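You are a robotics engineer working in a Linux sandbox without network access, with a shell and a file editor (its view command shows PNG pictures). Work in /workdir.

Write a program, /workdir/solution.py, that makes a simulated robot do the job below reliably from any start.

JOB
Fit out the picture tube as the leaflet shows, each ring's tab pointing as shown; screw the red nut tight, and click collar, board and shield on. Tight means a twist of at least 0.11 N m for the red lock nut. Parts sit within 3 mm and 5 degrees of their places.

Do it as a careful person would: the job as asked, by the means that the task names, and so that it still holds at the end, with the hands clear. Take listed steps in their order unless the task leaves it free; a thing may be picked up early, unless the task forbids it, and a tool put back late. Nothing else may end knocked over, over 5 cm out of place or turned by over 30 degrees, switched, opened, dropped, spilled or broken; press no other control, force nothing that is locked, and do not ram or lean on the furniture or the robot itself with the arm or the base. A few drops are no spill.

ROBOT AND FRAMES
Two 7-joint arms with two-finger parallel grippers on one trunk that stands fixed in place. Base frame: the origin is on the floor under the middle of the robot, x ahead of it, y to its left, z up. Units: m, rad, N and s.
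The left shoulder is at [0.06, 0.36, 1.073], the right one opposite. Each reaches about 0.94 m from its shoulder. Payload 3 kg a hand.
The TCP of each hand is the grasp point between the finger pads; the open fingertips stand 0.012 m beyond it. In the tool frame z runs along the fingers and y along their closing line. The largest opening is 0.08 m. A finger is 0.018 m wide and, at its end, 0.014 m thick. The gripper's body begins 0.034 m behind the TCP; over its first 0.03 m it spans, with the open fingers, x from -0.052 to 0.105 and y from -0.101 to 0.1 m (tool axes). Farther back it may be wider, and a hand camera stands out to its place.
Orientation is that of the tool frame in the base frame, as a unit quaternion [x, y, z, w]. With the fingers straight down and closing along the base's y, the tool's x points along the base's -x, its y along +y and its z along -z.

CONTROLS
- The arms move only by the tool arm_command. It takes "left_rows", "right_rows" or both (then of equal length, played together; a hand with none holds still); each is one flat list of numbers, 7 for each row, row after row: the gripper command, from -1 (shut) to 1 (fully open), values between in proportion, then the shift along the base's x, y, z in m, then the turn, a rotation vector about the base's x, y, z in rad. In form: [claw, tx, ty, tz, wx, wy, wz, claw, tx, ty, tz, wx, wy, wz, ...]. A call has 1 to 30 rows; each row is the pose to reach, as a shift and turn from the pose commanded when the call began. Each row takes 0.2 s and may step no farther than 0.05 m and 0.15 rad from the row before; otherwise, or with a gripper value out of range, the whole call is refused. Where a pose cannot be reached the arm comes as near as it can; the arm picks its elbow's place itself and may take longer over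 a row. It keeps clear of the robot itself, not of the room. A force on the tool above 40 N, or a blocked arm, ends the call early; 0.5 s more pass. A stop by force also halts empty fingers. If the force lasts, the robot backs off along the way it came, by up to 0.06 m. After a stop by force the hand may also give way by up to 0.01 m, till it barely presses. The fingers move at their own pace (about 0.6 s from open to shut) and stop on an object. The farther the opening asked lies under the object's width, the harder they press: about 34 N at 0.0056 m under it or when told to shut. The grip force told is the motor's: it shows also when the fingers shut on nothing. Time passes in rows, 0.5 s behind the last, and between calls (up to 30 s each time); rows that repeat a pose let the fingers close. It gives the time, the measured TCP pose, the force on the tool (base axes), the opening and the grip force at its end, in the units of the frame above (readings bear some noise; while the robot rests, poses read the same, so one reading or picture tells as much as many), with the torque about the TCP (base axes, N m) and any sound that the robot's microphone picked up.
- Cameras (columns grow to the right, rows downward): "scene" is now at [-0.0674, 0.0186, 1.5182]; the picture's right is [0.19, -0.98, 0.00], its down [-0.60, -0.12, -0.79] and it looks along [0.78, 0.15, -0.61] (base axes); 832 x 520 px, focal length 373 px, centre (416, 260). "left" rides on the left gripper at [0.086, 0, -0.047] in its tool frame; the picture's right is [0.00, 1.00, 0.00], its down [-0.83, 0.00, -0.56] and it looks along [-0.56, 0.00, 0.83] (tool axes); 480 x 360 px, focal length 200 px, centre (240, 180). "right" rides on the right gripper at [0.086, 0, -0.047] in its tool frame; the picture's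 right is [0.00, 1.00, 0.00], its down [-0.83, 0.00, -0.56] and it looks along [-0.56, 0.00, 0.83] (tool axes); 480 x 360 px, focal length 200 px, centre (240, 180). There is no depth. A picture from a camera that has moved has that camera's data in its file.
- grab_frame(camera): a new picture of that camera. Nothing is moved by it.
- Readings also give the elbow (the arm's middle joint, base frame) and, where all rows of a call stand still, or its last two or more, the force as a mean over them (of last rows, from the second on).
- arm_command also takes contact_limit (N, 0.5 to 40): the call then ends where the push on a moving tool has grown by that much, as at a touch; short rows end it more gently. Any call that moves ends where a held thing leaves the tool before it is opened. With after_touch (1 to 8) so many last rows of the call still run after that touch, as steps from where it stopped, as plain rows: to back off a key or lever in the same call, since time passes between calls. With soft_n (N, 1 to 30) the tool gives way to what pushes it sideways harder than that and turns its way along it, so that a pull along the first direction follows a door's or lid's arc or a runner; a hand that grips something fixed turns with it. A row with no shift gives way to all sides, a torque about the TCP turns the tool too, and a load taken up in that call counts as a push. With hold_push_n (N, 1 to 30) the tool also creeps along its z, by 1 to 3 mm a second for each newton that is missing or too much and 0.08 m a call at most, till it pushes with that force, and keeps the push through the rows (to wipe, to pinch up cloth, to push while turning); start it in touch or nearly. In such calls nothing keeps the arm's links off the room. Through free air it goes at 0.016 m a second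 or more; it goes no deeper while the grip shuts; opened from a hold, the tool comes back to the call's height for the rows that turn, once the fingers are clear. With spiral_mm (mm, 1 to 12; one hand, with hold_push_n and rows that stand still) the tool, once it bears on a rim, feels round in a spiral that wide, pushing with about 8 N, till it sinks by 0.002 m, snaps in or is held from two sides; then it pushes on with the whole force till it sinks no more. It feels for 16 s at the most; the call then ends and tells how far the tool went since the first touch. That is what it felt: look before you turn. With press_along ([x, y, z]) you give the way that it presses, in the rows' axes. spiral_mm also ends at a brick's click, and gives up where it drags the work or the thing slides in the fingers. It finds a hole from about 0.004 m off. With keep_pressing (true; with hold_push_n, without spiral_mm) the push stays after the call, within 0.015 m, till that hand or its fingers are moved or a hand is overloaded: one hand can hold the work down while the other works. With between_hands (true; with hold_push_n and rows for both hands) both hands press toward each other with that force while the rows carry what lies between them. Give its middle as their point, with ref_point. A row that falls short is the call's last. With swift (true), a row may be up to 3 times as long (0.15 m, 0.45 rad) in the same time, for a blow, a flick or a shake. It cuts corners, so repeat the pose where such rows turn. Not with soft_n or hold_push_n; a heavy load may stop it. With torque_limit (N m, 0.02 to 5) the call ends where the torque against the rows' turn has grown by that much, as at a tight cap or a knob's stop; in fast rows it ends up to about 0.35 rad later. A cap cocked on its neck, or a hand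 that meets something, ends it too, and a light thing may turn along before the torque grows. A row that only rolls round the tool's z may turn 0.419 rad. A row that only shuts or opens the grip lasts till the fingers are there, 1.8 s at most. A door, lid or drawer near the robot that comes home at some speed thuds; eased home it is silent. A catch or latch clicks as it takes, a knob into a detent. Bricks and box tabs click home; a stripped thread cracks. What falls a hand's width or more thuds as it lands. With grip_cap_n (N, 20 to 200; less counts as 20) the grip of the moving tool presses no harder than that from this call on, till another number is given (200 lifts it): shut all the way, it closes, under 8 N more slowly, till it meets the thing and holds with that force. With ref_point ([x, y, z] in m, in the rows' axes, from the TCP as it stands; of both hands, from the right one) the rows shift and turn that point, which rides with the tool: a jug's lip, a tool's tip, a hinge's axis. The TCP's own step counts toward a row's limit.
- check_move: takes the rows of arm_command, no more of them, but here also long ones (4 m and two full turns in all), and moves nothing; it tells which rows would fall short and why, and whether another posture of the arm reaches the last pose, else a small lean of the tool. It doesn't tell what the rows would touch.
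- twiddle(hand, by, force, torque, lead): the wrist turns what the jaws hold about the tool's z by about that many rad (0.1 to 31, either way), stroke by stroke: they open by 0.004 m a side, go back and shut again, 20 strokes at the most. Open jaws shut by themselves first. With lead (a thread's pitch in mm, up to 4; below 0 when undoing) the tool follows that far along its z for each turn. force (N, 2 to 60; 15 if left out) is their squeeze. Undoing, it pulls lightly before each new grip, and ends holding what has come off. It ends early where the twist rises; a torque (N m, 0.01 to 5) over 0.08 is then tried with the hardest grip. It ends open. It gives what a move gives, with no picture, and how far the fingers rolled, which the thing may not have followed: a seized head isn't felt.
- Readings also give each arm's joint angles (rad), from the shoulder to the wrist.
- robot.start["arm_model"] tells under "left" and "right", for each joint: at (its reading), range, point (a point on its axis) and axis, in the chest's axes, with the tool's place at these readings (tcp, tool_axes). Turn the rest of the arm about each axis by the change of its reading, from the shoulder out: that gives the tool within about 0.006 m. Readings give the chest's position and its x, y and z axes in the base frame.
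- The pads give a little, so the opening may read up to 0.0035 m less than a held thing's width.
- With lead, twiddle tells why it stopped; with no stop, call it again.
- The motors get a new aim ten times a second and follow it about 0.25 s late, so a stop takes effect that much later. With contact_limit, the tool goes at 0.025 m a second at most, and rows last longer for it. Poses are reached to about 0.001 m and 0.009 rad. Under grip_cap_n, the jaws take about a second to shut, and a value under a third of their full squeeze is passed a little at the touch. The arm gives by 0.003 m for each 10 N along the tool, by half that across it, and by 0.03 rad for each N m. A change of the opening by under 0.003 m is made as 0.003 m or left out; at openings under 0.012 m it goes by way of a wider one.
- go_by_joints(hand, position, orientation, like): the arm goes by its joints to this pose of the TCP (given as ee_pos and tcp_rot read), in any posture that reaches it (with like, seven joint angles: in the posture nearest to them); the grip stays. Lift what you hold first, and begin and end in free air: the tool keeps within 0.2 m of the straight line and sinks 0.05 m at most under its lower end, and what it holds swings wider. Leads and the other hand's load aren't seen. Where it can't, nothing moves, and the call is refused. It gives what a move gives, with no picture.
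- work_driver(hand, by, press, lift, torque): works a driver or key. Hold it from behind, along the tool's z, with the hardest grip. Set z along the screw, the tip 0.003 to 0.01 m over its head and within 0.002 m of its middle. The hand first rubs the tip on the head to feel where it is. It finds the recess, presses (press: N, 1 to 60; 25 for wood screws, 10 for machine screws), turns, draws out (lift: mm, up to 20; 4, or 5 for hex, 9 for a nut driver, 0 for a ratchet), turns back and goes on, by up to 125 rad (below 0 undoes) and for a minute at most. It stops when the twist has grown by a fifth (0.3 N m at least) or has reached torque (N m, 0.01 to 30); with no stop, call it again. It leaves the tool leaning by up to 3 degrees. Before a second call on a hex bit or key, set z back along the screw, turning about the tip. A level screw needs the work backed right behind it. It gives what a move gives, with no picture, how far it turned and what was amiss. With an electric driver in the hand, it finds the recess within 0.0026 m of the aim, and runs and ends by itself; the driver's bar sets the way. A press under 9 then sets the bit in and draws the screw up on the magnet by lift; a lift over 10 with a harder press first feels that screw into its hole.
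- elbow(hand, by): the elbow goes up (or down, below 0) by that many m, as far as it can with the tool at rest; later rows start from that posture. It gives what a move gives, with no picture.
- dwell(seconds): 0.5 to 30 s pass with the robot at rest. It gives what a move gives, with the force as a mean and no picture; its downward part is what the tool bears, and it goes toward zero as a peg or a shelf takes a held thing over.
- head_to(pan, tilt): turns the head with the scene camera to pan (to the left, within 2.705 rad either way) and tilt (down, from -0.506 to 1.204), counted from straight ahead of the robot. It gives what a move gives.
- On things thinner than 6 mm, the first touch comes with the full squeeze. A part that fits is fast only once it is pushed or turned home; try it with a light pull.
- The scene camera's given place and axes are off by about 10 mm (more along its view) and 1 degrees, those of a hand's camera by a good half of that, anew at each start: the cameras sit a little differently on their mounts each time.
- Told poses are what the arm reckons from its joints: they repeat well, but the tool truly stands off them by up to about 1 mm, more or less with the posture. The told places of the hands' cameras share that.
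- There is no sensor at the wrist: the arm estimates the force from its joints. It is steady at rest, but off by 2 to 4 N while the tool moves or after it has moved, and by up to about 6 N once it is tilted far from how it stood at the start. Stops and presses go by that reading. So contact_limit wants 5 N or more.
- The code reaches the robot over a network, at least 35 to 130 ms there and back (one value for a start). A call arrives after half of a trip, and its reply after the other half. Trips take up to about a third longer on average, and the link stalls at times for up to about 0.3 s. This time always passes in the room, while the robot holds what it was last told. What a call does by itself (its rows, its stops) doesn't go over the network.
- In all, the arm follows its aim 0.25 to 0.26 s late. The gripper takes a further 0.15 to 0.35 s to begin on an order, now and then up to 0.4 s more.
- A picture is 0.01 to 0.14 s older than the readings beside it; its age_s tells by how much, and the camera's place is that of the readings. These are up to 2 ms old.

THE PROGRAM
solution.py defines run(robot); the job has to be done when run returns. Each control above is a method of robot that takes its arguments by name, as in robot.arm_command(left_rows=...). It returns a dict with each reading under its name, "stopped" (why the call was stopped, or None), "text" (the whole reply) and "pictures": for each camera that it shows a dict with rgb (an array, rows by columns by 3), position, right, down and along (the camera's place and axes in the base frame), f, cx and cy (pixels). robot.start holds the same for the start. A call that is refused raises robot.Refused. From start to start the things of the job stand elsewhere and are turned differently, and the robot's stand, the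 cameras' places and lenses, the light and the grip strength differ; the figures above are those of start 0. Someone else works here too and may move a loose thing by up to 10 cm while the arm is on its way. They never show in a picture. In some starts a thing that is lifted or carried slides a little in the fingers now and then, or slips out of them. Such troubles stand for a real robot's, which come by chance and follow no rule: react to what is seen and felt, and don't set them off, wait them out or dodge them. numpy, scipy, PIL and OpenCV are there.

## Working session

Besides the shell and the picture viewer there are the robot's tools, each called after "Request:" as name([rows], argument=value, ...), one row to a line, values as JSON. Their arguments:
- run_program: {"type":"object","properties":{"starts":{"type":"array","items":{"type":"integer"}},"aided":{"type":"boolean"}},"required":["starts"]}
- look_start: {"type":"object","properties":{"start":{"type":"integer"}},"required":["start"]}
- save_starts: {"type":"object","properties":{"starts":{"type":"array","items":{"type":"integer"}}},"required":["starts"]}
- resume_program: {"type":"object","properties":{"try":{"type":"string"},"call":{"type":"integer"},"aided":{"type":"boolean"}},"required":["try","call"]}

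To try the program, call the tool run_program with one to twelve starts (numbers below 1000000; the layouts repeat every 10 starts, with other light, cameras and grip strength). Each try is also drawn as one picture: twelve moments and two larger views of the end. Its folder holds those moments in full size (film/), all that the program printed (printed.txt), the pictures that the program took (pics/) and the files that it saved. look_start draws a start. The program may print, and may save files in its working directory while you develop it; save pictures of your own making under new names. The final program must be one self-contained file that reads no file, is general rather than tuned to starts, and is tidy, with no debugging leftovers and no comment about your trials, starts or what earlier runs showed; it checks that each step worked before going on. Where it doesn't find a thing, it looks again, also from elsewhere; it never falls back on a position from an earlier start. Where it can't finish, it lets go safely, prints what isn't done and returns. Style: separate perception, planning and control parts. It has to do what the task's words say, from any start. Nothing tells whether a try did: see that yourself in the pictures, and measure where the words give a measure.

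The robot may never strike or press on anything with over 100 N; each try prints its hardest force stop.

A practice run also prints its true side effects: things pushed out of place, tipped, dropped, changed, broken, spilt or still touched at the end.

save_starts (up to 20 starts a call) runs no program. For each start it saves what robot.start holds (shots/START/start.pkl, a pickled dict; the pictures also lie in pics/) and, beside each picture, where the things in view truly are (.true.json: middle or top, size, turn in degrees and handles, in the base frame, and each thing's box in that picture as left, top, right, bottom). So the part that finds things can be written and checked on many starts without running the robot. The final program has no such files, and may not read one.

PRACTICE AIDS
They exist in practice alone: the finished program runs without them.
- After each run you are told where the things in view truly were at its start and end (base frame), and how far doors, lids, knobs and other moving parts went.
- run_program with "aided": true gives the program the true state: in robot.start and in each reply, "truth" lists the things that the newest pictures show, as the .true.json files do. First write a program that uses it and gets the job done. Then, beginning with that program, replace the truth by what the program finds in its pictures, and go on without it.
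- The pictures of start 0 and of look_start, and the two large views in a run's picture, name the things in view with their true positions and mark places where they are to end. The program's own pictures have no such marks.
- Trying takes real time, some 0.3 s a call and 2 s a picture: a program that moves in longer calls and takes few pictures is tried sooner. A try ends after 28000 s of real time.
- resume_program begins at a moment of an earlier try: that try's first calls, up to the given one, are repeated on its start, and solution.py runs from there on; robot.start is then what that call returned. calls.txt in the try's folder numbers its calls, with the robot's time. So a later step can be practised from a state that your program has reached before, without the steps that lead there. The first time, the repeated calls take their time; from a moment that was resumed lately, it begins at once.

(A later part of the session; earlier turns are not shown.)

```bash
cd /workdir; cat src/00_head.py src/20_parts.py src/40_scene.py src/42_tracking.py src/60_control.py
```

```text
"""Fit out the picture tube: coil, yoke, rings and spacers, nut, collar, board, shield.

The file has five parts: geometry (poses, solids, the parts' shapes), perception (what
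the hand cameras show), planning (reach, clearance, grasps), control (arm commands)
and the job itself.  Lengths are in metres, angles in radians, poses are 4x4 matrices.
"""
import contextlib
import functools
import itertools

import cv2
import numpy as np
from scipy import ndimage, sparse
from scipy.spatial.transform import Rotation

MM = 0.001
DEG = np.pi / 180
UP = np.array([0.0, 0.0, 1.0])
HANDS = ("left", "right")


class Failed(Exception):
    """A step did not work; the message says why."""


class Missing(Failed):
    """A thing does not show anywhere."""


TROUBLES = (Failed, ValueError, ArithmeticError)  # the last two arise where a picture gives nothing to reckon with


@functools.lru_cache(maxsize=None)
def hand_kind(gap):
    """The palm and the fingers of a hand in its tool frame, with the fingers `gap` mm apart."""
    shape = [Box(None, (-19, 19), (-101, 101), (-100, -34))]
    for side in (-1, 1):
        shape += [Box(None, (-9.5, 9.5), sorted((side * (gap / 2 - 0.5), side * (gap / 2 + 14))), (-10, 12)),
                  Box(None, (-11, 11), sorted((side * (gap / 2 + 1), side * (gap / 2 + 26))), (-34, -8))]
    return Kind("hand", shape)


def magnet_ring(colour):
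    return Kind(f"{colour} ring", [Cone(colour, 21.3, (0, 4.2), bore=14.8),
                                   Box(colour, (20.5, 36), (-4.75, 4.75), (0, 4.2))])


TUBE = Kind("tube", [
    Box("dark", (-85.4, 85.4), (-105.4, 105.4), (1.5, 20.6)),
    Box("dark", (-83.4, 83.4), (-103.4, 103.4), (0, 22), sharp=False),
    Box("dark", (-66, 66), (-80, 80), (22, 48), sharp=False),
    Box("dark", (-56, 56), (-68, 68), (48, 66), sharp=False),
    Cone("dark", (62, 45), (66, 88), sharp=False),
    Cone("grey", (45, 30), (88, 102), sharp=False),
    Cone("grey", (30, 17), (102, 118), sharp=False),
    Cone("grey", (17, 11), (118, 131), sharp=False),
    Cone("grey", 11.1, (131, 202.5)),
    Cone("grey", (11.1, 8), (202.5, 204.5), sharp=False),
    Cone("black", 4.7, (204.5, 214.2)),
    Box("red", (-57, -46), (-9, 9), (70, 84), sharp=False),
    *(Box(colour, (31, 44.7), (-5.75, 5.75), (92, 102.8), yaw=bearing * DEG)
      for colour, bearing in (("red", 0), ("black", 120), ("black", -120)))], mistakes=[np.pi])
# What the tube's funnel bulges beyond those blocks; it counts only where room for the hands is sought.
BULGE = Kind("funnel", [Box(None, (-x, x), (-y, y), z) for x, y, z in ((50, 89, (22, 48)), (44, 82, (48, 58)), (36, 74, (58, 68)))])
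COIL = Kind("coil", [Loop("blue", (76.3, 96.3), 5)], np.pi)
YOKE = Kind("yoke", [
    Cone("white", 42.5, (0, 4)),
    Cone("copper", 40.5, (4, 9)),
    Cone("copper", (40.5, 27), (9, 16.5)),
    Cone("black", 26.5, (16.5, 36)),
    Cone("white", 22, (36, 40)),
    Cone("white", 14.3, (40, 76), bore=11.5),
    Box("tan", (23, 33.7), (-11.8, 11.8), (21, 35)),
    Box("white", (40, 44), (7, 11), (-6, 3)),
    Box("white", (40, 44), (-11, -7), (-6, 3))])
RINGS = PURPLE, GREEN, YELLOW = [magnet_ring(colour) for colour in ("purple", "green", "yellow")]
SPACER = Kind("spacer", [Cone("white", 19.5, (0, 4.2), bore=14.5)], 0)
NUT = Kind("nut", [Cone("red", 19.7, (0, 9), bore=14.6)], 0)
COLLAR = Kind("collar", [Cone("steel", 15.7, (8.8, 9), bore=11.3), Cone(None, 15.7, (0, 8.8), bore=11.3)], 0)
BOARD = Kind("board", [
    Cone("black", 9, (0, 13)),
    Box("brown", (-33, 33), (-28, 28), (13, 14.5)),
    Box("black", (-18, 6), (-17, 17), (14.5, 18.5)),
    Box("white", (25.7, 32.3), (-12, 12), (14.5, 22.5)),
    Cone("blue", 2.5, (14.5, 22.5), at=(28, 21)),
    Cone("blue", 2.5, (14.5, 22.5), at=(28, -21))], mistakes=[np.pi])
SHIELD = Kind("shield", [Box("steel", (-13.8, 13.8), (-18.8, 18.8), (13.4, 13.6)),
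                         Box(None, (-13.8, 13.8), (-18.8, 18.8), (0, 13.4))], np.pi, [np.pi / 2])
STANDS = TRAY, YOKE_REST, BOARD_REST = [
    Kind(name, [Box("pale", (-length / 2, length / 2), (-width / 2, width / 2), (0, 8)), *posts], period)
    for name, length, width, period, posts in (
        ("ring board", 185, 270, 2 * np.pi, [Cone("black", radius, z, at=(x, y))
                                             for x in (14, -54) for y in (-100, -33.3, 33.3, 100)
                                             for radius, z in ((16, (8, 16)), (14, (16, 18.5)))]),
        ("yoke rest", 100, 100, np.pi / 2, [Cone("black", 36, (8, 18)), Cone("black", 24, (18, 21))]),
        ("board rest", 70, 60, np.pi, [Cone("black", 3.5, (8, 16))]))]
POSTS = {kind: Kind("posts", kind.shape[1:]) for kind in STANDS}
PLATE = 8 * MM  # the thickness of the stands' plates

# The leaflet: each part with its place in the tube's frame, in the order of fitting.
LEAFLET = [(kind, upright(np.array([x, 0, z]) * MM, yaw * DEG)) for kind, x, z, yaw in (
    (COIL, 0, 22, 0), (YOKE, 0, 104, 0),
    (PURPLE, 0, 144, -90), (SPACER, 0, 148.2, 0),
    (GREEN, 0, 152.4, 0), (SPACER, 0, 156.6, 0),
    (YELLOW, 0, 160.8, 90), (SPACER, 0, 165, 0),
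    (NUT, 0, 169.2, 0), (COLLAR, 0, 180, 0), (BOARD, 0, 205, 0), (SHIELD, -6, 219.7, 0))]
CLICKING = (COLLAR, BOARD, SHIELD)
# The shiny parts take on the colours around them; these stand-ins keep only what does not change.
SHINY = {COLLAR: Kind("collar", [Cone(None, 15.7, (0, 9), bore=11.3)], 0),
         SHIELD: Kind("shield", [Box(None, (-13.8, 13.8), (-18.8, 18.8), (0, 13.6)),
                                 *(Cone("hole", 1.35, (13.5, 13.7), at=(7 * x, 7 * y))
                                   for x in range(-1, 2) for y in range(-2, 3))], np.pi)}
FLAT_TOPS = {BOARD: 18.5 * MM, SHIELD: 13.6 * MM}  # where fingertips can press on their middles
LATEST_TOUCH = {YOKE: 30 * MM, COLLAR: 5 * MM}  # how far over its seat a well-aimed part may first bear
THREAD_START = 174 * MM  # where the nut's underside meets the thread
LOWEST_OVER_NECK = 183.5 * MM  # the lowest tool point at which the palm clears the neck
PAST_NECK = 24.5 * MM  # the finger gap that lets the tips past the neck and onto the collar
FINGERTIP = 12.4 * MM  # beyond the tool point


class Part(Body):
    """A thing of the job.  `views` holds the views taken of it where it now lies."""

    def __init__(self, kind, seat=None):
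        super().__init__(kind, None)
        self.seat, self.lost, self.views, self.misses, self.inspections = seat, True, [], [], 0


class Scene:
    """What is known of the table and of all that is on it."""

    def __init__(self, table):
        self.table, self.clutter, self.fixtures = table, None, []
        self.tube, self.stands = Part(TUBE), [Part(kind) for kind in STANDS]
        self.parts = [Part(kind, seat) for kind, seat in LEAFLET]
        self.loose = list(self.parts)

    @property
    def things(self):
        return [self.tube, *self.loose, *self.stands]

    def others(self, *without):
        return [thing for thing in self.things if thing.frame is not None and thing not in without]

    def seat_of(self, part):
        return self.tube.frame @ part.seat

    def height_on_neck(self, part):
        """How far over its seat a part sits round the neck; infinite if it is elsewhere."""
        offset = part.frame[:3, 3] - self.seat_of(part)[:3, 3]
        return offset[2] if norm(offset[:2]) < 8 * MM else np.inf

    def burdens(self, part):
        """The loose parts that lie on a part or against it."""
        return [other for other in self.loose if other is not part and other.frame is not None
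                and part.distance(apply(other.frame, other.kind.skin), 0.01).min() < 3 * MM
                and other.frame[2, 3] > part.frame[2, 3] - 3 * MM]

    def mount(self, part):
        """From now on the part counts as a piece of the tube."""
        self.loose.remove(part)
        shape = self.tube.kind.shape + [Moved(solid, part.seat) for solid in part.kind.shape]
        self.tube.kind = Kind(TUBE.name, shape, TUBE.period, TUBE.mistakes)

    def off_plates(self, points):
        """How far points lie beside the nearest plate of a stand, as seen from above; negative over one."""
        plates = [Area(stand.frame, stand.kind.shape[0].high[:2]) for stand in self.stands if stand.frame is not None]
        return np.min([np.ones(len(points)), *(-plate.inset(points) for plate in plates)], 0)

    def floor(self, points):
        """The level of the table or of a stand's plate under each point."""
        return self.table.level + PLATE * (self.off_plates(points) < MM)

    def distance(self, points, without=None, reach=0.1):
        """The distance of points from all but the floor; beyond `reach`, a lower bound of it.

        Walls are assumed behind the table and a little beyond its ends.  Till the things on it
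        are mapped, the whole table counts as covered.
        """
        local = apply(inverse(self.table.frame), points)
        distances = np.minimum(self.table.half[0] - local[:, 0], self.table.half[1] + 0.23 - np.abs(local[:, 1]))
        if self.clutter is None:
            return np.minimum(distances, np.maximum(local[:, 2] - 0.24, -self.table.inset(points)))
        bodies = [Body(POSTS.get(thing.kind, thing.kind), thing.frame) for thing in self.others(without)]
        bodies += [Body(BULGE, self.tube.frame), *self.fixtures]
        return np.min([distances, self.clutter.distance(points), *(body.distance(points, reach) for body in bodies)], 0)


SEARCH_ORDER = [kind.name for kind in (TUBE, COIL, YOKE, BOARD, *RINGS, NUT, SPACER, COLLAR, *STANDS, SHIELD)]


def find_things(scene, things, views, area):
    """Searches an area for some lost things, the plainest first."""
    for name in SEARCH_ORDER:
        wanted = [thing for thing in things if thing.lost and thing.kind.name == name]
        if wanted:
            kind, known = wanted[0].kind, [thing for thing in scene.things if not thing.lost]
            taken = [thing for thing in known
                     if COIL not in (kind, thing.kind) and (kind in STANDS) == (thing.kind in STANDS)]
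            for thing, fit in zip(wanted, search(kind, views, area, known, taken, len(wanted))):
                thing.frame, thing.views, thing.lost = fit.frame, list(fit.views), False


def review(scene, views, area):
    """Checks that the things in an area show at their places, and searches it for those that do not."""
    for thing in scene.others():
        if area.inset(thing.frame[:3, 3]) > 0:
            near = best_views(views, thing.frame[:3, 3], 2)
            doubt = [MM, MM, MM, 0.2 * DEG, 0.2 * DEG, 0.5 * DEG]
            if near and not Fit(thing.kind, near, thing.frame, doubt, others=scene.others(thing), search=False).good:
                thing.lost = True
    if views:
        find_things(scene, scene.things, views, area)


def confirm(scene, part, views):
    """Measures a loose part anew in close views; it counts as lost if it is not where it was."""
    kind = SHINY.get(part.kind, part.kind) if np.isfinite(scene.height_on_neck(part)) else part.kind
    options = dict(others=scene.others(part), turned=kind is YOKE)
    fit = measure(kind, views, part.frame, 4 * MM, **options)
    moved = norm(fit.frame[:3, 3] - part.frame[:3, 3])
    part.lost = not fit.good or moved > 12 * MM
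    if not part.lost:
        part.views = views + part.views[:3] * bool(moved < 5 * MM)
        whole = measure(kind, part.views, fit.frame, 1.5 * MM, **options)
        part.frame = (whole if whole.support > 0.8 * fit.support else fit).frame


def level_axes(tool, point):
    """A pose at `point` with y along the hand's closing line and x level."""
    across = unit(np.cross(tool[:3, 1], UP))
    frame = pose(point)
    frame[:3, :3] = np.c_[across, tool[:3, 1], np.cross(across, tool[:3, 1])]
    return frame


def held_pose(scene, part, grip, view):
    """The pose of a held part in the tool frame, or None if it does not show there."""
    pivot = level_axes(view.tool, apply(view.tool, 7 * MM * UP))
    spin = 1 if part.kind.period else 0.01
    doubts = {"firm": [1 * MM, 0.3 * MM, 0.5 * MM, 0.7 * DEG, 2 * DEG, 2 * DEG * spin],
              "slid": [4 * MM, 0.5 * MM, 4 * MM, 1.5 * DEG, 12 * DEG, 5 * DEG * spin]}
    if part.kind is COIL:
        doubts["firm"][3:], doubts["slid"][3:] = np.array([(6, 2, 3), (12, 8, 6)]) * DEG
    kind = SHINY.get(part.kind, part.kind)
    firm, slid = (Fit(kind, [view], view.tool @ grip, doubt, pivot, scene.others(part)) for doubt in doubts.values())
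    fit = slid if slid.support > 0.6 and slid.merit - 0.02 * slid.surprise ** 2 > firm.merit + 0.12 else firm
    return inverse(view.tool) @ fit.frame if fit.good else None


def track_tube(scene, views, slack, hidden_by=()):
    """Measures the tube anew where it stands; it counts as lost if it is not there."""
    doubt = [slack, slack, slack if slack > 2 * MM else 0.05 * MM, 0.02 * DEG, 0.02 * DEG, 5 * slack]
    fit = Fit(scene.tube.kind, views, scene.tube.frame, doubt, others=[*scene.others(scene.tube), *hidden_by], search=slack > 2 * MM)
    scene.tube.lost = fit.merit < 0.75
    if not scene.tube.lost:
        scene.tube.frame = fit.frame


def fitted_pose(scene, part, goal, views):
    """Where a part that was brought to the tube has ended up, or None if it is not on the tube."""
    def fit(height, side, rise, tilt, turn):
        doubt = [side, side, rise, tilt, tilt, turn if part.kind.period else 0.1 * DEG]
        return Fit(part.kind, views, raised(goal, height), doubt, others=scene.others(part))
    play = 3 * MM if part.kind in (COIL, SHIELD) else 0.8 * MM
    lean = min(10 * DEG, 8 * MM / part.kind.radius) if part.kind in (COIL, BOARD, SHIELD) else 1 * DEG
    fits = [fit(0.0, play / 2, 1.5 * MM, 0.7 * DEG, 5 * DEG)]
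    fits[0].merit += 0.1
    fits += [fit(height, play, 5 * MM, lean, 15 * DEG) for height in (8 * MM, 20 * MM, 34 * MM)]
    best = max(fits, key=lambda fit: fit.merit + fit.good)
    return best.frame if best.good else None


def misfit(part, frame, goal):
    """How far a part is from its place; 1 is about as much as is allowed."""
    step = step_between(goal, frame)
    aside = norm(step[:2]) if part.kind is COIL else 0  # the neck centres all the others
    turn = abs(wrap(step[5], part.kind.period)) if part.kind.period else 0
    return max(aside / (2.7 * MM), abs(step[2]) / (4.5 * MM), norm(step[3:5]) / (6 * DEG), turn / (4.7 * DEG))


# ======================================================================================
# Control
# ======================================================================================

class Link:
    """The line to the robot; it keeps the latest readings and whether a click was heard."""

    def __init__(self, robot):
        self.robot, self.readings, self.clicked = robot, robot.start, False

    def call(self, control, **arguments):
        try:
            reply = getattr(self.robot, control)(**arguments)
        except self.robot.Refused as refusal:
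            raise Failed(f"{control} was refused: {refusal}") from refusal
        if "left_ee_pos" in reply:
            self.readings = reply
        self.clicked |= "heard: snap" in reply["text"]
        return reply


class Arm:
    """One arm with its hand and camera.

    `aim` is the pose that it was last told, `opening` the finger gap that it was last told,
    `load` the part that it holds, `grip` that part's pose in the tool frame, and `taken_at`
    the tool pose at which it took it.
    """

    GIVE = 0.62 * MM  # how far the aim lies beyond the tool for each newton of a push

    def __init__(self, link, hand):
        self.link, self.hand = link, hand
        start = link.readings
        chest = pose(start["chest position"], Rotation.from_matrix(np.transpose(start["chest axes"])).as_rotvec())
        self.chain = Chain(start["arm_model"][hand], chest)
        self.aim, self.opening = self.tool, self.gap
        self.mount = inverse(self.tool) @ camera_pose(start["pictures"][hand])
        self.load, self.grip, self.taken_at, self.parked = None, None, None, False

    def _read(self, name):
        return np.array(self.link.readings[f"{self.hand}_{name}"], float)

    @property
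    def tool(self):
        return pose(self._read("ee_pos"), Rotation.from_quat(self._read("tcp_rot")).as_rotvec())

    @property
    def height(self):
        return self.tool[2, 3]

    @property
    def joints(self):
        return self._read("joint angles")

    @property
    def gap(self):
        return float(self._read("finger_gap"))

    @property
    def force(self):
        return self._read("contact_force")

    def view(self, picture=None):
        if picture is None:
            picture = self.link.call("grab_frame", camera=self.hand)["pictures"][self.hand]
        return View(picture, self.hand, camera_pose(picture) @ inverse(self.mount), self.gap)

    def _send(self, steps, **options):
        """Plays rows, given as steps from the aim, and keeps the aim true to the arm."""
        claw = float(np.clip(self.opening / 0.04 - 1, -1, 1))
        rows = [float(number) for step in steps for number in (claw, *step)]
        reply = self.link.call("arm_command", **{f"{self.hand}_rows": rows}, **options)
        self.aim, self.parked = nudged(self.aim, steps[-1]), False
        off = step_between(self.aim, self.tool)
        if reply["stopped"] or norm(off[:3]) > 2 * MM:
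            self.aim = nudged(self.aim, np.r_[off[:3], off[3:] * (1 if norm(off[3:]) > 0.02 else 0.2)])
        else:
            self.aim = nudged(self.aim, 0.15 * off)
        if self.load is not None and self.opening == 0 and ("thing left" in reply["text"] or self.gap < 3 * MM):
            self.load.frame, self.load.lost = self.tool @ self.grip, True
            name, self.load = self.load.kind.name, None
            raise Failed(f"the {name} slipped out of the fingers")
        return reply

    def follow(self, tools, **options):
        """Goes through tool poses; returns the reason if it was stopped on the way."""
        tools = list(tools)
        while tools:
            steps, last = [], self.aim
            while tools and len(steps) < 30 and (not steps or norm(steps[-1][3:]) < 2.6):
                step = step_between(last, tools[0])
                excess = max(norm(step[:3]) / 0.048, norm(step[3:]) / 0.146)
                last = nudged(last, step / np.ceil(excess)) if excess > 1 else tools.pop(0)
                steps.append(step_between(self.aim, last))
            reply = self._send(steps, **options)
            off = step_between(last, self.tool)
            if reply["stopped"] or norm(off[:3]) > 0.012 or norm(off[3:]) > 0.08:
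                return reply["stopped"] or "it fell short"
        return None

    def travel(self, tools):
        """Goes through tool poses in free air and comes to rest."""
        trouble = self.follow([*tools, tools[-1]])
        if trouble:
            raise Failed(f"the {self.hand} arm did not get through ({trouble})")

    def take_posture(self, joints):
        """Brings the arm into another posture with the tool where it is."""
        reply = self.link.call("go_by_joints", hand=self.hand, position=self.aim[:3, 3].tolist(),
                               orientation=Rotation.from_matrix(self.aim[:3, :3]).as_quat().tolist(),
                               like=joints.tolist())
        if reply["stopped"]:
            self.aim = self.tool

    def move(self, tool, step=0.04):
        self.travel(line(self.aim, tool, step))

    def settle(self, tool):
        """Goes to a pose close by, as exactly as it can."""
        self.move(tool)
        for _ in range(2):
            off = step_between(self.tool, tool)
            if norm(off[:2]) < 0.3 * MM and norm(off[3:]) < 0.5 * DEG:
                break
            self._send([0.7 * off] * 2)

    def sink(self, level, beyond=0.0):
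        """Lowers the tool gently to a level or `beyond` it; returns whether a touch stopped it.

        After a touch well over that level it goes on for as long as it gets deeper.
        """
        for _ in range(4):
            before = self.height
            goal = raised(self.aim, min(level - beyond - self.aim[2, 3], 0))
            if self.follow(line(self.aim, goal, 3 * MM), contact_limit=6) is None:
                return False
            if self.height < level + 2.5 * MM or self.height > before - 2 * MM:
                break
        return True

    def set_fingers(self, opening):
        self.opening = opening
        self._send([np.zeros(6)] * 2)
        if opening > 0:
            self.load = None

    def press(self, force, tools=None, **options):
        """Pushes straight down for two seconds or while going through poses, then eases off."""
        steps = [step_between(self.aim, tool) for tool in tools] if tools else [np.zeros(6)] * 10
        if not self._send(steps, hold_push_n=force, press_along=[0, 0, -1], **options)["stopped"]:
            self._send([np.r_[UP * self.GIVE * self.force[2] * share, 0, 0, 0] for share in (0.5, 0.9, 0.9)])

    def twist(self, angle, torque):
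        """Screws on what lies between the jaws; returns whether the torque was met."""
        reply = self.link.call("twiddle", hand=self.hand, by=angle, force=15, torque=torque, lead=1.0)
        self.aim, self.opening = self.tool, self.gap
        return "rose to the torque" in reply["text"]
```

```bash
cd /workdir; cat src/32_fit.py src/34_search.py
```

```text
def colour_samples(kind, frame, eye, rays, cell, others=()):
    """What a grid of rays would show of a part, as {colour: (points, weights)}.

    The points are in the part's frame.  Those of a colour weigh positive, those just beside
    it negative, so that a perfect match sums to 1.  `cell` is the grid's pitch at the part.
    """
    reach, index, solids = cast([Body(kind, frame), *others], eye, rays.reshape(-1, 3))
    reach, index = reach.reshape(rays.shape[:2]), index.reshape(rays.shape[:2])
    own = (index >= 0) & (index < len(kind.shape))
    names = [solid.colour for solid in solids] + ["nothing"]
    found = {}
    for colour in sorted({solid.colour for solid in kind.shape} - {None}):
        inside = own & np.array([name == colour for name in names])[index]
        if inside.sum() < 4:
            continue
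        gap, nearest = ndimage.distance_transform_edt(~inside, return_indices=True)
        differs = np.array([not alike(name, colour) if name else colour == "hole" for name in names])[index]
        beside = differs & (gap * cell < max(3.5 * MM, 0.06 * kind.radius, 1.5 * cell))
        depth = np.where(own, reach, reach[tuple(nearest)])
        points, weights = [], []
        for cells, sign in ((inside, 1), (beside, -1)):
            chosen = np.flatnonzero(cells)
            chosen = chosen[np.random.default_rng(0).permutation(len(chosen))[:120]]
            points.append(eye + rays.reshape(-1, 3)[chosen] * depth.ravel()[chosen, None])
            weights.append(np.full(len(chosen), sign * inside.sum() ** 0.33 / max(len(chosen), 20)))
        found[colour] = (apply(inverse(frame), np.concatenate(points)), np.concatenate(weights))
    total = sum(weights[weights > 0].sum() for _, weights in found.values())
    return {colour: (points, weights / total) for colour, (points, weights) in found.items()}


class Template:
    """The colours that a view should show of a part at about a given pose."""

    def __init__(self, kind, frame, view, others=()):
        self.view, self.samples = view, {}
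        pixels, depth = view.project(apply(frame, kind.skin))
        scale = view.focal / max(np.median(depth), 0.03)
        low = np.maximum(pixels.min(0) - 5 * MM * scale, 0)
        high = np.minimum(pixels.max(0) + 5 * MM * scale, view.rgb.shape[1::-1])
        inside = ((pixels >= low) & (pixels <= high)).all(1).mean()
        self.size = 0.0
        if (high - low).min() > 4 and inside > 0:
            pitch = max((high - low).max() / 70, 0.7)
            grid = np.dstack(np.meshgrid(*[np.arange(a, b, pitch) for a, b in zip(low, high)]))
            others = [*others, view.body]
            self.samples = colour_samples(kind, frame, view.eye, view.rays(grid), pitch / scale, others)
            self.size = scale * inside ** 2 * bool(self.samples)

    def scores(self, frames):
        """How well the picture fits the part at each of these poses (1: perfectly)."""
        total = np.zeros(len(frames))
        local = (inverse(self.view.camera) @ frames)[:, :3].astype(np.float32)
        for colour, (points, weights) in self.samples.items():
            seen = np.float32(np.c_[points, np.ones(len(points))]) @ local.transpose(0, 2, 1)
            pixels = seen[..., :2] * (self.view.focal / np.maximum(seen[..., 2:], 1e-3)) + self.view.centre
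            total += sample(self.view.colour(colour), pixels) @ weights
        return total


def colour_scores(templates, frames):
    sizes = np.array([template.size for template in templates])
    return sizes @ [template.scores(frames) for template in templates] / max(sizes.sum(), 1e-9)


def visible_edges(kind, frame, view, others):
    """The edges of a part that a view should show: points and directions in the part's
    frame, and the colours on their two sides (None where unknown or the same)."""
    eye = apply(inverse(frame), view.eye)
    spacing = max(2 * norm(eye) / view.focal, kind.radius / 40)
    edges = [(*solid.edges(eye, spacing), number) for number, solid in enumerate(kind.shape) if solid.sharp]
    points, directions = (np.concatenate([edge[k] for edge in edges]) for k in (0, 1))
    owner = np.concatenate([np.full(len(edge[0]), edge[2]) for edge in edges])
    pixels, across = edge_pixels(view, frame, points, directions)
    keep = ((pixels > 6) & (pixels < np.subtract(view.rgb.shape[1::-1], 7))).all(1)
    points, directions, owner, pixels, across = (a[keep] for a in (points, directions, owner, pixels, across))
    bodies = [Body(kind, frame), *others, view.body]
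    rays = view.rays(np.concatenate([pixels + shift * across for shift in (-0.3, 0.3, -3, 3)]))
    reach, index, solids = cast(bodies, view.eye, rays)
    behind, index = reach.reshape(4, -1) - norm(apply(frame, points) - view.eye), index.reshape(4, -1)
    mine = index[:2] == owner
    outline = (mine[0] != mine[1]) & (np.where(mine[0], behind[1], behind[0]) > -1.5 * MM)
    crease = mine.all(0) & (behind[:2].max(0) > -0.6 * MM)
    names = np.array([solid.colour for solid in solids] + [None], object)
    at_hand = (index >= len(solids) - len(view.body.kind.shape)).any(0)
    keep = (outline | crease) & ~at_hand
    sides = names[index[:2, keep]]
    sides[:, [alike(*pair) for pair in sides.T]] = None
    return points[keep], directions[keep], sides


def edge_pixels(view, frame, points, directions):
    """Where edge points lie in a view, and the unit steps across the edges there."""
    pixels = view.project(apply(frame, points))[0]
    along = unit(view.project(apply(frame, points + 0.1 * MM * directions))[0] - pixels)
    return pixels, np.c_[-along[:, 1], along[:, 0]]


def match_edges(view, pixels, across, sides, slack):
    """How far across each edge the picture's edge lies, and how clear that is (0 to 1)."""
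    offsets = np.arange(-2.5 * slack - 2, 2.5 * slack + 2.1, 0.5)
    line = pixels[:, None] + offsets[:, None] * across[:, None]
    colours = sample(view.smooth, line)
    slope = norm(colours[:, 2:] - colours[:, :-2])[:, 1:-1]
    change = np.zeros(line.shape[:2])
    for colour in set(sides.ravel()) - {None}:
        sign = (sides[1] == colour) * 1.0 - (sides[0] == colour)
        change += sign[:, None] * sample(view.colour(colour), line)
    known = (sides != None).any(0)[:, None]  # noqa: E711
    expected = np.where(known, np.clip(0.3 + 1.5 * (change[:, 4:] - change[:, :-4]), 0, 1), 0.5)
    offsets = offsets[2:-2]
    peak = (slope[:, 1:-1] >= slope[:, 2:]) & (slope[:, 1:-1] > slope[:, :-2])
    clear = (slope / (slope + 0.08) * expected)[:, 1:-1] * peak
    best = (clear * np.exp(-0.5 * (offsets[1:-1] / slack) ** 2)).argmax(1)
    rows = np.arange(len(best))
    before, top, after = (slope[rows, best + k] for k in range(3))
    fine = 0.25 * (before - after) / np.minimum(before - 2 * top + after, -1e-6)
    return offsets[best + 1] + np.clip(fine, -0.25, 0.25), clear[rows, best]


def best_turn(kind, frame, views, others, span):
    """The turn about its axis, within `span`, at which a round part's blocks lie best on the pictures' edges."""
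    blocks, body = (Kind(kind.name, [solid for solid in kind.shape if isinstance(solid, sort)]) for sort in (Box, Cone))
    turns = np.arange(-span, span, 0.4 * DEG)
    scores = -(turns / span) ** 2
    for view in views:
        points, directions, _ = visible_edges(blocks, frame, view, [Body(body, frame), *others])
        for number, turn in enumerate(turns if len(points) else ()):
            pixels, across = edge_pixels(view, frame @ upright((0, 0, 0), turn), points, directions)
            steps = np.array([across, across[:, ::-1] * (-1, 1)])
            slope, other_way = norm(sample(view.smooth, pixels + steps) - sample(view.smooth, pixels - steps))
            scores[number] += (np.maximum(slope - other_way, 0) / (slope + 0.08)).sum()
    return turns[ndimage.gaussian_filter1d(scores, 1).argmax()]


class Fit:
    """Finds the pose of a part in some views, near a guess.

    `doubt` holds the guess's likely error along and about the axes of the pose `pivot` (else
    the base's axes through the part); `others` are bodies that may hide the part.
    Results: frame, score (colours), support (edges), and how far it lies off the guess (surprise).
    """

    def __init__(self, kind, views, guess, doubt, pivot=None, others=(), search=True):
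        self.kind, self.views, self.guess, self.others = kind, views, guess, list(others)
        pivot = pose(guess[:3, 3]) if pivot is None else pivot
        self.basis = np.kron(np.eye(2), pivot[:3, :3]) * doubt
        self.basis[:3, 3:] = np.cross(self.basis[3:, 3:].T, guess[:3, 3] - pivot[:3, 3]).T
        self.frame, self.support = guess, 0.0
        coloured = any(solid.colour for solid in kind.shape)
        if search and coloured:
            self._search()
        for slack in (2.0, 1.2, 0.8):
            self._snap(slack)
            if kind is YOKE and slack == 2.0:
                self._turn()
        self.score = colour_scores(self._templates(), self.frame[None])[0] if coloured else 0.5
        self.surprise = norm(np.linalg.solve(self.basis, step_between(self.guess, self.frame)))
        self.merit = self.score + self.support
        self.good = self.score > 0.2 and self.support > 0.5

    def _templates(self):
        return [Template(self.kind, self.frame, view, self.others) for view in self.views]

    def _search(self):
        """A narrowing random search for the pose at which the colours fit best."""
        random, middle, width = np.random.default_rng(0), np.zeros(6), np.full(6, 1.2)
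        for round_number in range(6):
            if round_number % 3 == 0:
                templates = self._templates()
            tries = middle + width * np.r_[np.zeros((1, 6)), random.normal(size=(250, 6))]
            steps = tries @ self.basis.T
            frames = np.tile(self.guess, (len(steps), 1, 1))
            frames[:, :3, :3] = Rotation.from_rotvec(steps[:, 3:]).as_matrix() @ self.guess[:3, :3]
            frames[:, :3, 3] += steps[:, :3]
            order = np.argsort(0.004 * (tries ** 2).sum(1) - colour_scores(templates, frames))
            middle, width = tries[order[0]], 0.45 * width + 0.3 * tries[order[:12]].std(0)
            self.frame = frames[order[0]]

    def _turn(self):
        """Finds the turn of a part that shows it only by a few small blocks."""
        turn = upright((0, 0, 0), best_turn(self.kind, self.frame, self.views, self.others, 15 * DEG))
        self.frame = self.frame @ turn
        self.guess = self.guess @ upright((0, 0, 0), yaw_of(inverse(self.guess) @ self.frame))

    def _snap(self, slack):
        """Gauss-Newton steps that lay the part's edges on those in the pictures."""
        edges = [(view, *visible_edges(self.kind, self.frame, view, self.others)) for view in self.views]
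        edges = [edge for edge in edges if len(edge[1]) > 8]
        prior = np.linalg.inv(self.basis @ self.basis.T)
        for _ in range(4 if edges else 0):
            system, pull, agree = prior.copy(), prior @ step_between(self.frame, self.guess), []
            for view, points, directions, sides in edges:
                pixels, across = edge_pixels(view, self.frame, points, directions)
                miss, clear = match_edges(view, pixels, across, sides, slack)
                world = apply(self.frame, points)
                scale = view.focal / view.project(world)[1]
                slope = np.c_[across, -(across * (pixels - view.centre)).sum(1) / view.focal]
                slope = slope @ view.camera[:3, :3].T * scale[:, None]
                slope = np.c_[slope, np.cross(world - self.frame[:3, 3], slope)]
                weight = clear / (1 + (miss / (0.6 * slack)) ** 2) ** 2 * min(1, 150 / len(miss)) / 0.7 ** 2
                system += slope.T @ (slope * weight[:, None])
                pull += slope.T @ (weight * miss)
                agree.append((clear > 0.15) & (np.abs(miss) < np.maximum(1, 0.6 * MM * scale)))
            self.frame = nudged(self.frame, np.linalg.solve(system, pull))
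            self.support = np.concatenate(agree).mean()


class Area:
    """A level rectangle: the pose of its middle and half its sizes along x and y."""

    def __init__(self, frame, half):
        self.frame, self.half = frame, np.asarray(half, float)

    @property
    def level(self):
        return self.frame[2, 3]

    def inset(self, points):
        """How far inside the rectangle's edges points lie, as seen from above."""
        return (self.half - np.abs(apply(inverse(self.frame), points)[..., :2])).min(-1)

    def around(self, point, reach):
        return Area(placed_at(self.frame, np.r_[point[:2], self.level]), (reach, reach))


class TopView:
    """Views merged into pictures of an area from straight above, at any height over it."""

    def __init__(self, views, area, cell):
        self.views, self.cell, self.layers = views, cell, {}
        self.corner = area.frame @ pose((*-area.half, 0))
        self.size = tuple(np.ceil(2 * area.half / cell).astype(int) + 1)

    def place(self, column, row):
        return apply(self.corner, self.cell * np.stack([column, row, 0 * row], -1))

    def warp(self, view, image, height):
        """A view's image as it falls on the level at `height`."""
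        grid = self.corner @ [[self.cell, 0, 0], [0, self.cell, 0], [0, 0, height], [0, 0, 1]]
        lens = np.array([[view.focal, 0, view.centre[0]], [0, view.focal, view.centre[1]], [0, 0, 1]])
        matrix = lens @ (inverse(view.camera) @ grid)[:3]
        depth = matrix[2, 0] * np.arange(self.size[0]) + matrix[2, 1] * np.arange(self.size[1])[:, None] + matrix[2, 2]
        warped = cv2.warpPerspective(image, matrix, self.size, flags=cv2.INTER_LINEAR | cv2.WARP_INVERSE_MAP)
        return warped * (depth > 0.03)

    def layer(self, colour, height):
        """The match with a colour at that height; nearer and steeper views count for more."""
        step = round(height / (4 * MM))
        if (colour, step) not in self.layers:
            total, weights = 0, 1e-9
            for view in self.views:
                weight = view.steepness ** 6 / np.float32(view.eye[2] - self.corner[2, 3]) ** 4
                total = total + self.warp(view, view.colour(colour) * weight, step * 4 * MM)
                weights = weights + self.warp(view, weight, step * 4 * MM)
            self.layers[colour, step] = np.float32(total / weights)
        return self.layers[colour, step]

    def candidates(self, kind, lifts):
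        """Yields upright poses for a part at one of the `lifts` with their scores, best first."""
        margin = int(np.ceil((1.06 * kind.radius + 5 * MM) / self.cell)) + 1
        ticks = np.arange(-margin, margin + 0.1, 0.5) * self.cell
        rays = unit(np.dstack([*np.meshgrid(ticks, ticks), np.full((len(ticks),) * 2, -20.0)]))
        samples = colour_samples(kind, np.eye(4), 20 * UP, rays, ticks[1] - ticks[0])
        yaws = spread(0, kind.period, min(15 * DEG, 2.5 * self.cell / kind.radius))
        best, choice = np.full(self.size[::-1], -9.0, np.float32), np.zeros(self.size[::-1], int)
        options = list(itertools.product(lifts, yaws))
        for number, (lift, yaw) in enumerate(options):
            score = np.zeros_like(best)
            for colour, (points, weights) in samples.items():
                points = apply(upright(UP * lift, yaw), points)
                cells = np.round(points[:, :2] / self.cell).astype(int).clip(-margin, margin) + margin
                bands = np.round((points[:, 2] - lift) / (4 * self.cell))
                for band in np.unique(bands):
                    kernel, mine = np.zeros((2 * margin + 1,) * 2, np.float32), bands == band
                    np.add.at(kernel, (cells[mine, 1], cells[mine, 0]), weights[mine])
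                    score += cv2.filter2D(self.layer(colour, points[mine, 2].mean()), -1, kernel)
            choice[score > best] = number
            best = np.maximum(best, score)
        while best.max() > 0.1:
            row, column = np.unravel_index(best.argmax(), best.shape)
            lift, yaw = options[choice[row, column]]
            yield self.corner @ upright((column * self.cell, row * self.cell, lift), yaw), best[row, column]
            cv2.circle(best, (int(column), int(row)), int(0.8 * kind.radius / self.cell), -9.0, -1)


def amid_wood(views, points):
    """Which points have wood round them in the views that show them."""
    wood, seen = 0, 0
    for view in views:
        pixels, mask = view.project(points)[0], np.float32(view.steepness > 0.3)
        wood = wood + sample(cv2.blur(view.colour("table") * mask, (41, 41)), pixels)
        seen = seen + sample(cv2.blur(mask, (41, 41)), pixels)
    return wood > 0.2 * seen


def find_table(views, points):
    """The table top: the wooden rectangle on the level where most feature points lie, or None."""
    heights = np.sort(points[amid_wood(views, points), 2])
    if len(heights) < 8:
        return None
    counts = np.searchsorted(heights, heights + 0.025) - np.arange(len(heights))
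    level = heights[counts.argmax() + counts.max() // 5]
    top = TopView(views, Area(pose((0.7, 0, level)), (0.7, 1.1)), 5 * MM)
    wood = ndimage.binary_opening(top.layer("table", 0) > 0.6, np.ones((3, 3)))
    labels, count = ndimage.label(ndimage.binary_dilation(wood, iterations=6))
    if not count:
        return None
    wood &= labels == np.bincount(labels[labels > 0]).argmax()
    cells, rim = (top.place(*np.nonzero(mask)[::-1]) for mask in (wood, wood & ~ndimage.binary_erosion(wood)))

    def straightness(frame):
        offsets = (rim @ frame[:3, :2] + 3) / top.cell
        return sum((ndimage.gaussian_filter1d(np.bincount(np.int32(row * 4)) * 1.0, 4) ** 2).sum() for row in offsets.T)
    yaw = yaw_of(max((upright(UP * level, yaw) for yaw in np.arange(0, 90, 0.5) * DEG), key=straightness))
    boxes = []
    for frame in (upright(UP * level, yaw), upright(UP * level, yaw - np.pi / 2)):
        low, high = np.quantile(cells @ frame[:3, :2], (0.005, 0.995), axis=0)
        boxes.append(Area(frame @ pose((*(low + high) / 2, 0)), (high - low) / 2))
    table = min(boxes, key=lambda box: box.half[0])
    return Area(shifted(table.frame, grain_height(views, table) * UP), table.half + 5 * MM)


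def grain_height(views, area):
    """The height over an area at which the wood's grain agrees best between the views."""
    top, heights = TopView(views, area, 2.5 * MM), np.arange(-14, 8.1, 2) * MM
    grains = []
    for view in views:
        grey = np.log(view.smooth.sum(2) + 0.05)
        wood = cv2.erode(np.float32(view.colour("table") > 0.5) * view.steepness, np.ones((9, 9)))
        grains.append(np.clip(grey - cv2.GaussianBlur(grey, (0, 0), 3), -0.04, 0.04) * wood)
    agreement = []
    for height in heights:
        layers = np.array([top.warp(view, grain, height) for view, grain in zip(views, grains)])
        together, apart = (cv2.resize(sums, (5, 11), interpolation=cv2.INTER_AREA).ravel()
                           for sums in (layers.sum(0) ** 2, (layers ** 2).sum(0)))
        agreement.append(together / (apart + 1e-5))
    agreement = np.array(agreement).T
    best = agreement[:, 1:-1].argmax(1)
    before, peak, after = (agreement[np.arange(len(best)), best + k] for k in range(3))
    sharpness = 2 * peak - before - after
    levels = heights[best + 1] + (after - before) / np.maximum(sharpness, 1e-6) * MM
    clear = (peak > np.maximum(before, after)) & (sharpness >= np.median(sharpness))
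    return np.quantile(levels[clear], 0.3) if clear.any() else 0.0


def best_views(views, point, count):
    """The views that show a point from nearest by."""
    def distance(view):
        pixel, depth = view.project(point)
        shown = depth > 0.03 and np.abs(pixel - view.centre).max() < 400 and sample(view.steepness, pixel) > 0
        return norm(point - view.eye) if shown else np.inf
    return [view for view in sorted(views, key=distance)[:count] if np.isfinite(distance(view))]


def turned_to_mark(kind, frame, views, others):
    """A ring's or the yoke's pose, turned so that its front lies where its tab or terminal shows.

    If no view shows that mark, the front is put on the side that is seen least.
    """
    bearings = np.arange(72) * 5 * DEG
    outward = heading(bearings)
    if kind is YOKE:
        colour, points, normals = "tan", 26.5 * MM * outward + 28 * MM * UP, outward
    else:
        colour, points, normals = kind.shape[0].colour, 30 * MM * outward + kind.height * UP, UP
    points, normals = apply(frame, points), normals @ frame[:3, :3].T
    shown, weights = np.full(72, 0.3), np.ones(72)
    for view in views:
        pixels, depth = view.project(points)
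        rays = unit(points - view.eye)
        weight = (np.maximum(-(rays * normals).sum(1) - 0.15, 0) / depth) ** 2 * (sample(view.steepness, pixels) > 0)
        weight *= cast(others, view.eye, rays)[0] > norm(points - view.eye)
        shown, weights = shown + weight * sample(view.colour(colour), pixels), weights + weight
    evidence = ndimage.gaussian_filter1d(shown / weights, 3 if kind is YOKE else 1.5, mode="wrap")
    return frame @ upright((0, 0, 0), bearings[evidence.argmax()])


def measure(kind, views, guess, slack, others=(), turned=False):
    """Fits a loose thing that lies within about `slack` of a guess, level or leaning.

    `turned` says that the guess may be turned quite wrongly.
    """
    turn, lean = np.clip(2 * slack / kind.radius, 2 * DEG, 15 * DEG), min(10 * DEG, 6 * MM / kind.radius)
    fits = []
    for yaw in (0.0, *kind.mistakes) if turned else (0.0,):
        start = guess @ upright((0, 0, 0), yaw)
        fits.append(Fit(kind, views, upright(start[:3, 3], yaw_of(start)),
                        [slack, slack, min(slack, 4 * MM), 0.2 * DEG, 0.2 * DEG, turn], others=others))
        if kind.name != TUBE.name and kind not in STANDS:
            fits.append(Fit(kind, views, start, [slack, slack, slack, lean, lean, turn], others=others))
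            fits[-1].merit -= 0.06
    fit = max(fits, key=lambda fit: fit.merit)
    if turned and kind in (YOKE, *RINGS):
        guess = turned_to_mark(kind, fit.frame, views, others)
        lean = 3 * DEG if tilt_of(guess) > 1 * DEG else 0.2 * DEG
        fit = Fit(kind, views, guess, [2 * MM] * 3 + [lean, lean, min(turn, 5 * DEG)], others=others, search=False)
    return fit


def search(kind, views, area, others=(), taken=(), count=1):
    """The `count` best fits of a kind of part in an area, away from the `taken` bodies."""
    cell = max(2 * MM, round(kind.radius / 20, 3))
    lifts = (4 * MM, 16 * MM) if kind.height < 10 * MM and kind is not COIL else (0.0,)
    fits, scores = [], []
    for frame, score in TopView(views, area, cell).candidates(kind, lifts):
        if any(body.distance(apply(frame, kind.skin)).min() < -2 * MM or
               norm(body.frame[:3, 3] - frame[:3, 3]) < 15 * MM for body in taken):
            continue
        enough = len(scores) >= count and (score < 0.6 * scores[count - 1] or len(scores) >= count + 3)
        if enough and (kind not in STANDS or len(scores) > 15 or any(fit.good for fit in fits)):
            break
        scores.append(score)
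        near = best_views(views, frame[:3, 3], 4)
        if near:
            fits.append(measure(kind, near, frame, max(4 * MM, cell), others, turned=True))
    return sorted((fit for fit in fits if fit.good), key=lambda fit: -fit.merit)[:count]


def silhouettes(view, bodies):
    """1 where a view shows one of the bodies, or nearly."""
    mask = np.zeros_like(view.steepness)
    for body in bodies:
        for solid in body.kind.shape:
            pixels, depth = view.project(apply(body.frame, solid.edges(UP, 8 * MM)[0]))
            if depth.min() > 0.03:
                hull = cv2.convexHull(np.int32(pixels))
                cv2.fillConvexPoly(mask, hull, 1)
                cv2.polylines(mask, [hull], True, 1, 5)
    return mask


def find_leaflet(views, points, table, bodies):
    """The leaflet as a sloping slab through the feature points over the table, or None."""
    points = points[(points[:, 2] > table.level + 0.02) & (table.inset(points) > 0)]
    if len(points) < 15:
        return None
    triples = points[np.random.default_rng(0).integers(len(points), size=(600, 3))]
    normals = unit(np.cross(triples[:, 1] - triples[:, 0], triples[:, 2] - triples[:, 0]))
    on = np.abs(np.einsum("tpi,ti->tp", points - triples[:, :1], normals)) < 4 * MM
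    on &= (np.abs(np.abs(normals[:, 2]) - 0.55) < 0.35)[:, None]
    points = points[on[on.sum(1).argmax()]]
    if len(points) < 15:
        return None
    normal = np.linalg.svd(points - points.mean(0), full_matrices=False)[2][2]
    normal, along = normal * np.sign(normal[2]), unit(np.cross(UP, normal * np.sign(normal[2])))
    frame = np.eye(4)
    frame[:3] = np.c_[along, np.cross(normal, along), normal, points.mean(0)]
    frame = frame @ pose((0, (table.level - frame[2, 3]) / frame[2, 1], 0))
    sideways = np.arange(-100, 101) * 4 * MM
    grid = apply(frame, np.dstack(np.meshgrid(sideways, np.arange(0.01, 0.12, 0.01), 0)))
    paper, weights = 0, 0.1
    for view in views:
        pixels = view.project(grid)[0]
        weight = sample(view.steepness * (1 - silhouettes(view, bodies)), pixels)
        paper, weights = paper + (weight * (1 - sample(view.colour("wood"), pixels))).sum(0), weights + weight.sum(0)
    runs = ndimage.label((paper / weights > 0.6) & (table.inset(grid[0]) > 0))[0]
    if not runs.any():
        return None
    ends = sideways[runs == np.bincount(runs[runs > 0]).argmax()][[0, -1]] / MM
    return Body(Kind("leaflet", [Box(None, ends, (0, 320), (-200, 2))]), frame)


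class Clutter:
    """Whatever else stands on the table, as a grid of distances to it.

    Space counts as free where two views look through it at bare wood or at a known body.
    Tall things are taken to overhang at the top.
    """

    CELL = 8 * MM

    def __init__(self, views, table, bodies):
        top = TopView(views, table, self.CELL)
        levels, free = np.arange(0, 0.28, self.CELL), 0
        for view in views:
            wood = cv2.morphologyEx(cv2.medianBlur(view.colour("wood"), 3), cv2.MORPH_OPEN, np.ones((5, 5)))
            clear = np.maximum(wood > 0.5, silhouettes(view, bodies)) * view.open
            free += np.array([top.warp(view, clear, level) > 0.7 for level in levels])
        heights = self.CELL * (np.cumsum(free >= 2, 0) == 0).sum(0)
        heights *= table.inset(top.place(*np.meshgrid(*map(np.arange, top.size)))) > 0.025
        heights *= ndimage.binary_opening(heights > 0, np.ones((2, 2)))
        tall = ndimage.binary_opening(heights > 0.14, np.ones((2, 2)))
        overhang = (ndimage.distance_transform_edt(~tall) * self.CELL < 0.045) & tall.any()
        solid = (levels[:, None, None] < heights) | (overhang & (levels > 0.14)[:, None, None])
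        solid[0, -1, -1] = True
        self.corner, self.grid = top.corner, (ndimage.distance_transform_edt(~solid) - 1) * self.CELL

    def distance(self, points):
        cells = apply(inverse(self.corner), points)[:, ::-1] / self.CELL
        inside = np.clip(cells, 0, np.subtract(self.grid.shape, 1))
        near, beyond = ndimage.map_coordinates(self.grid, inside.T, order=1), norm(cells - inside) * self.CELL
        return np.where(beyond > 0, np.hypot(np.maximum(near, 0), beyond), near)
```

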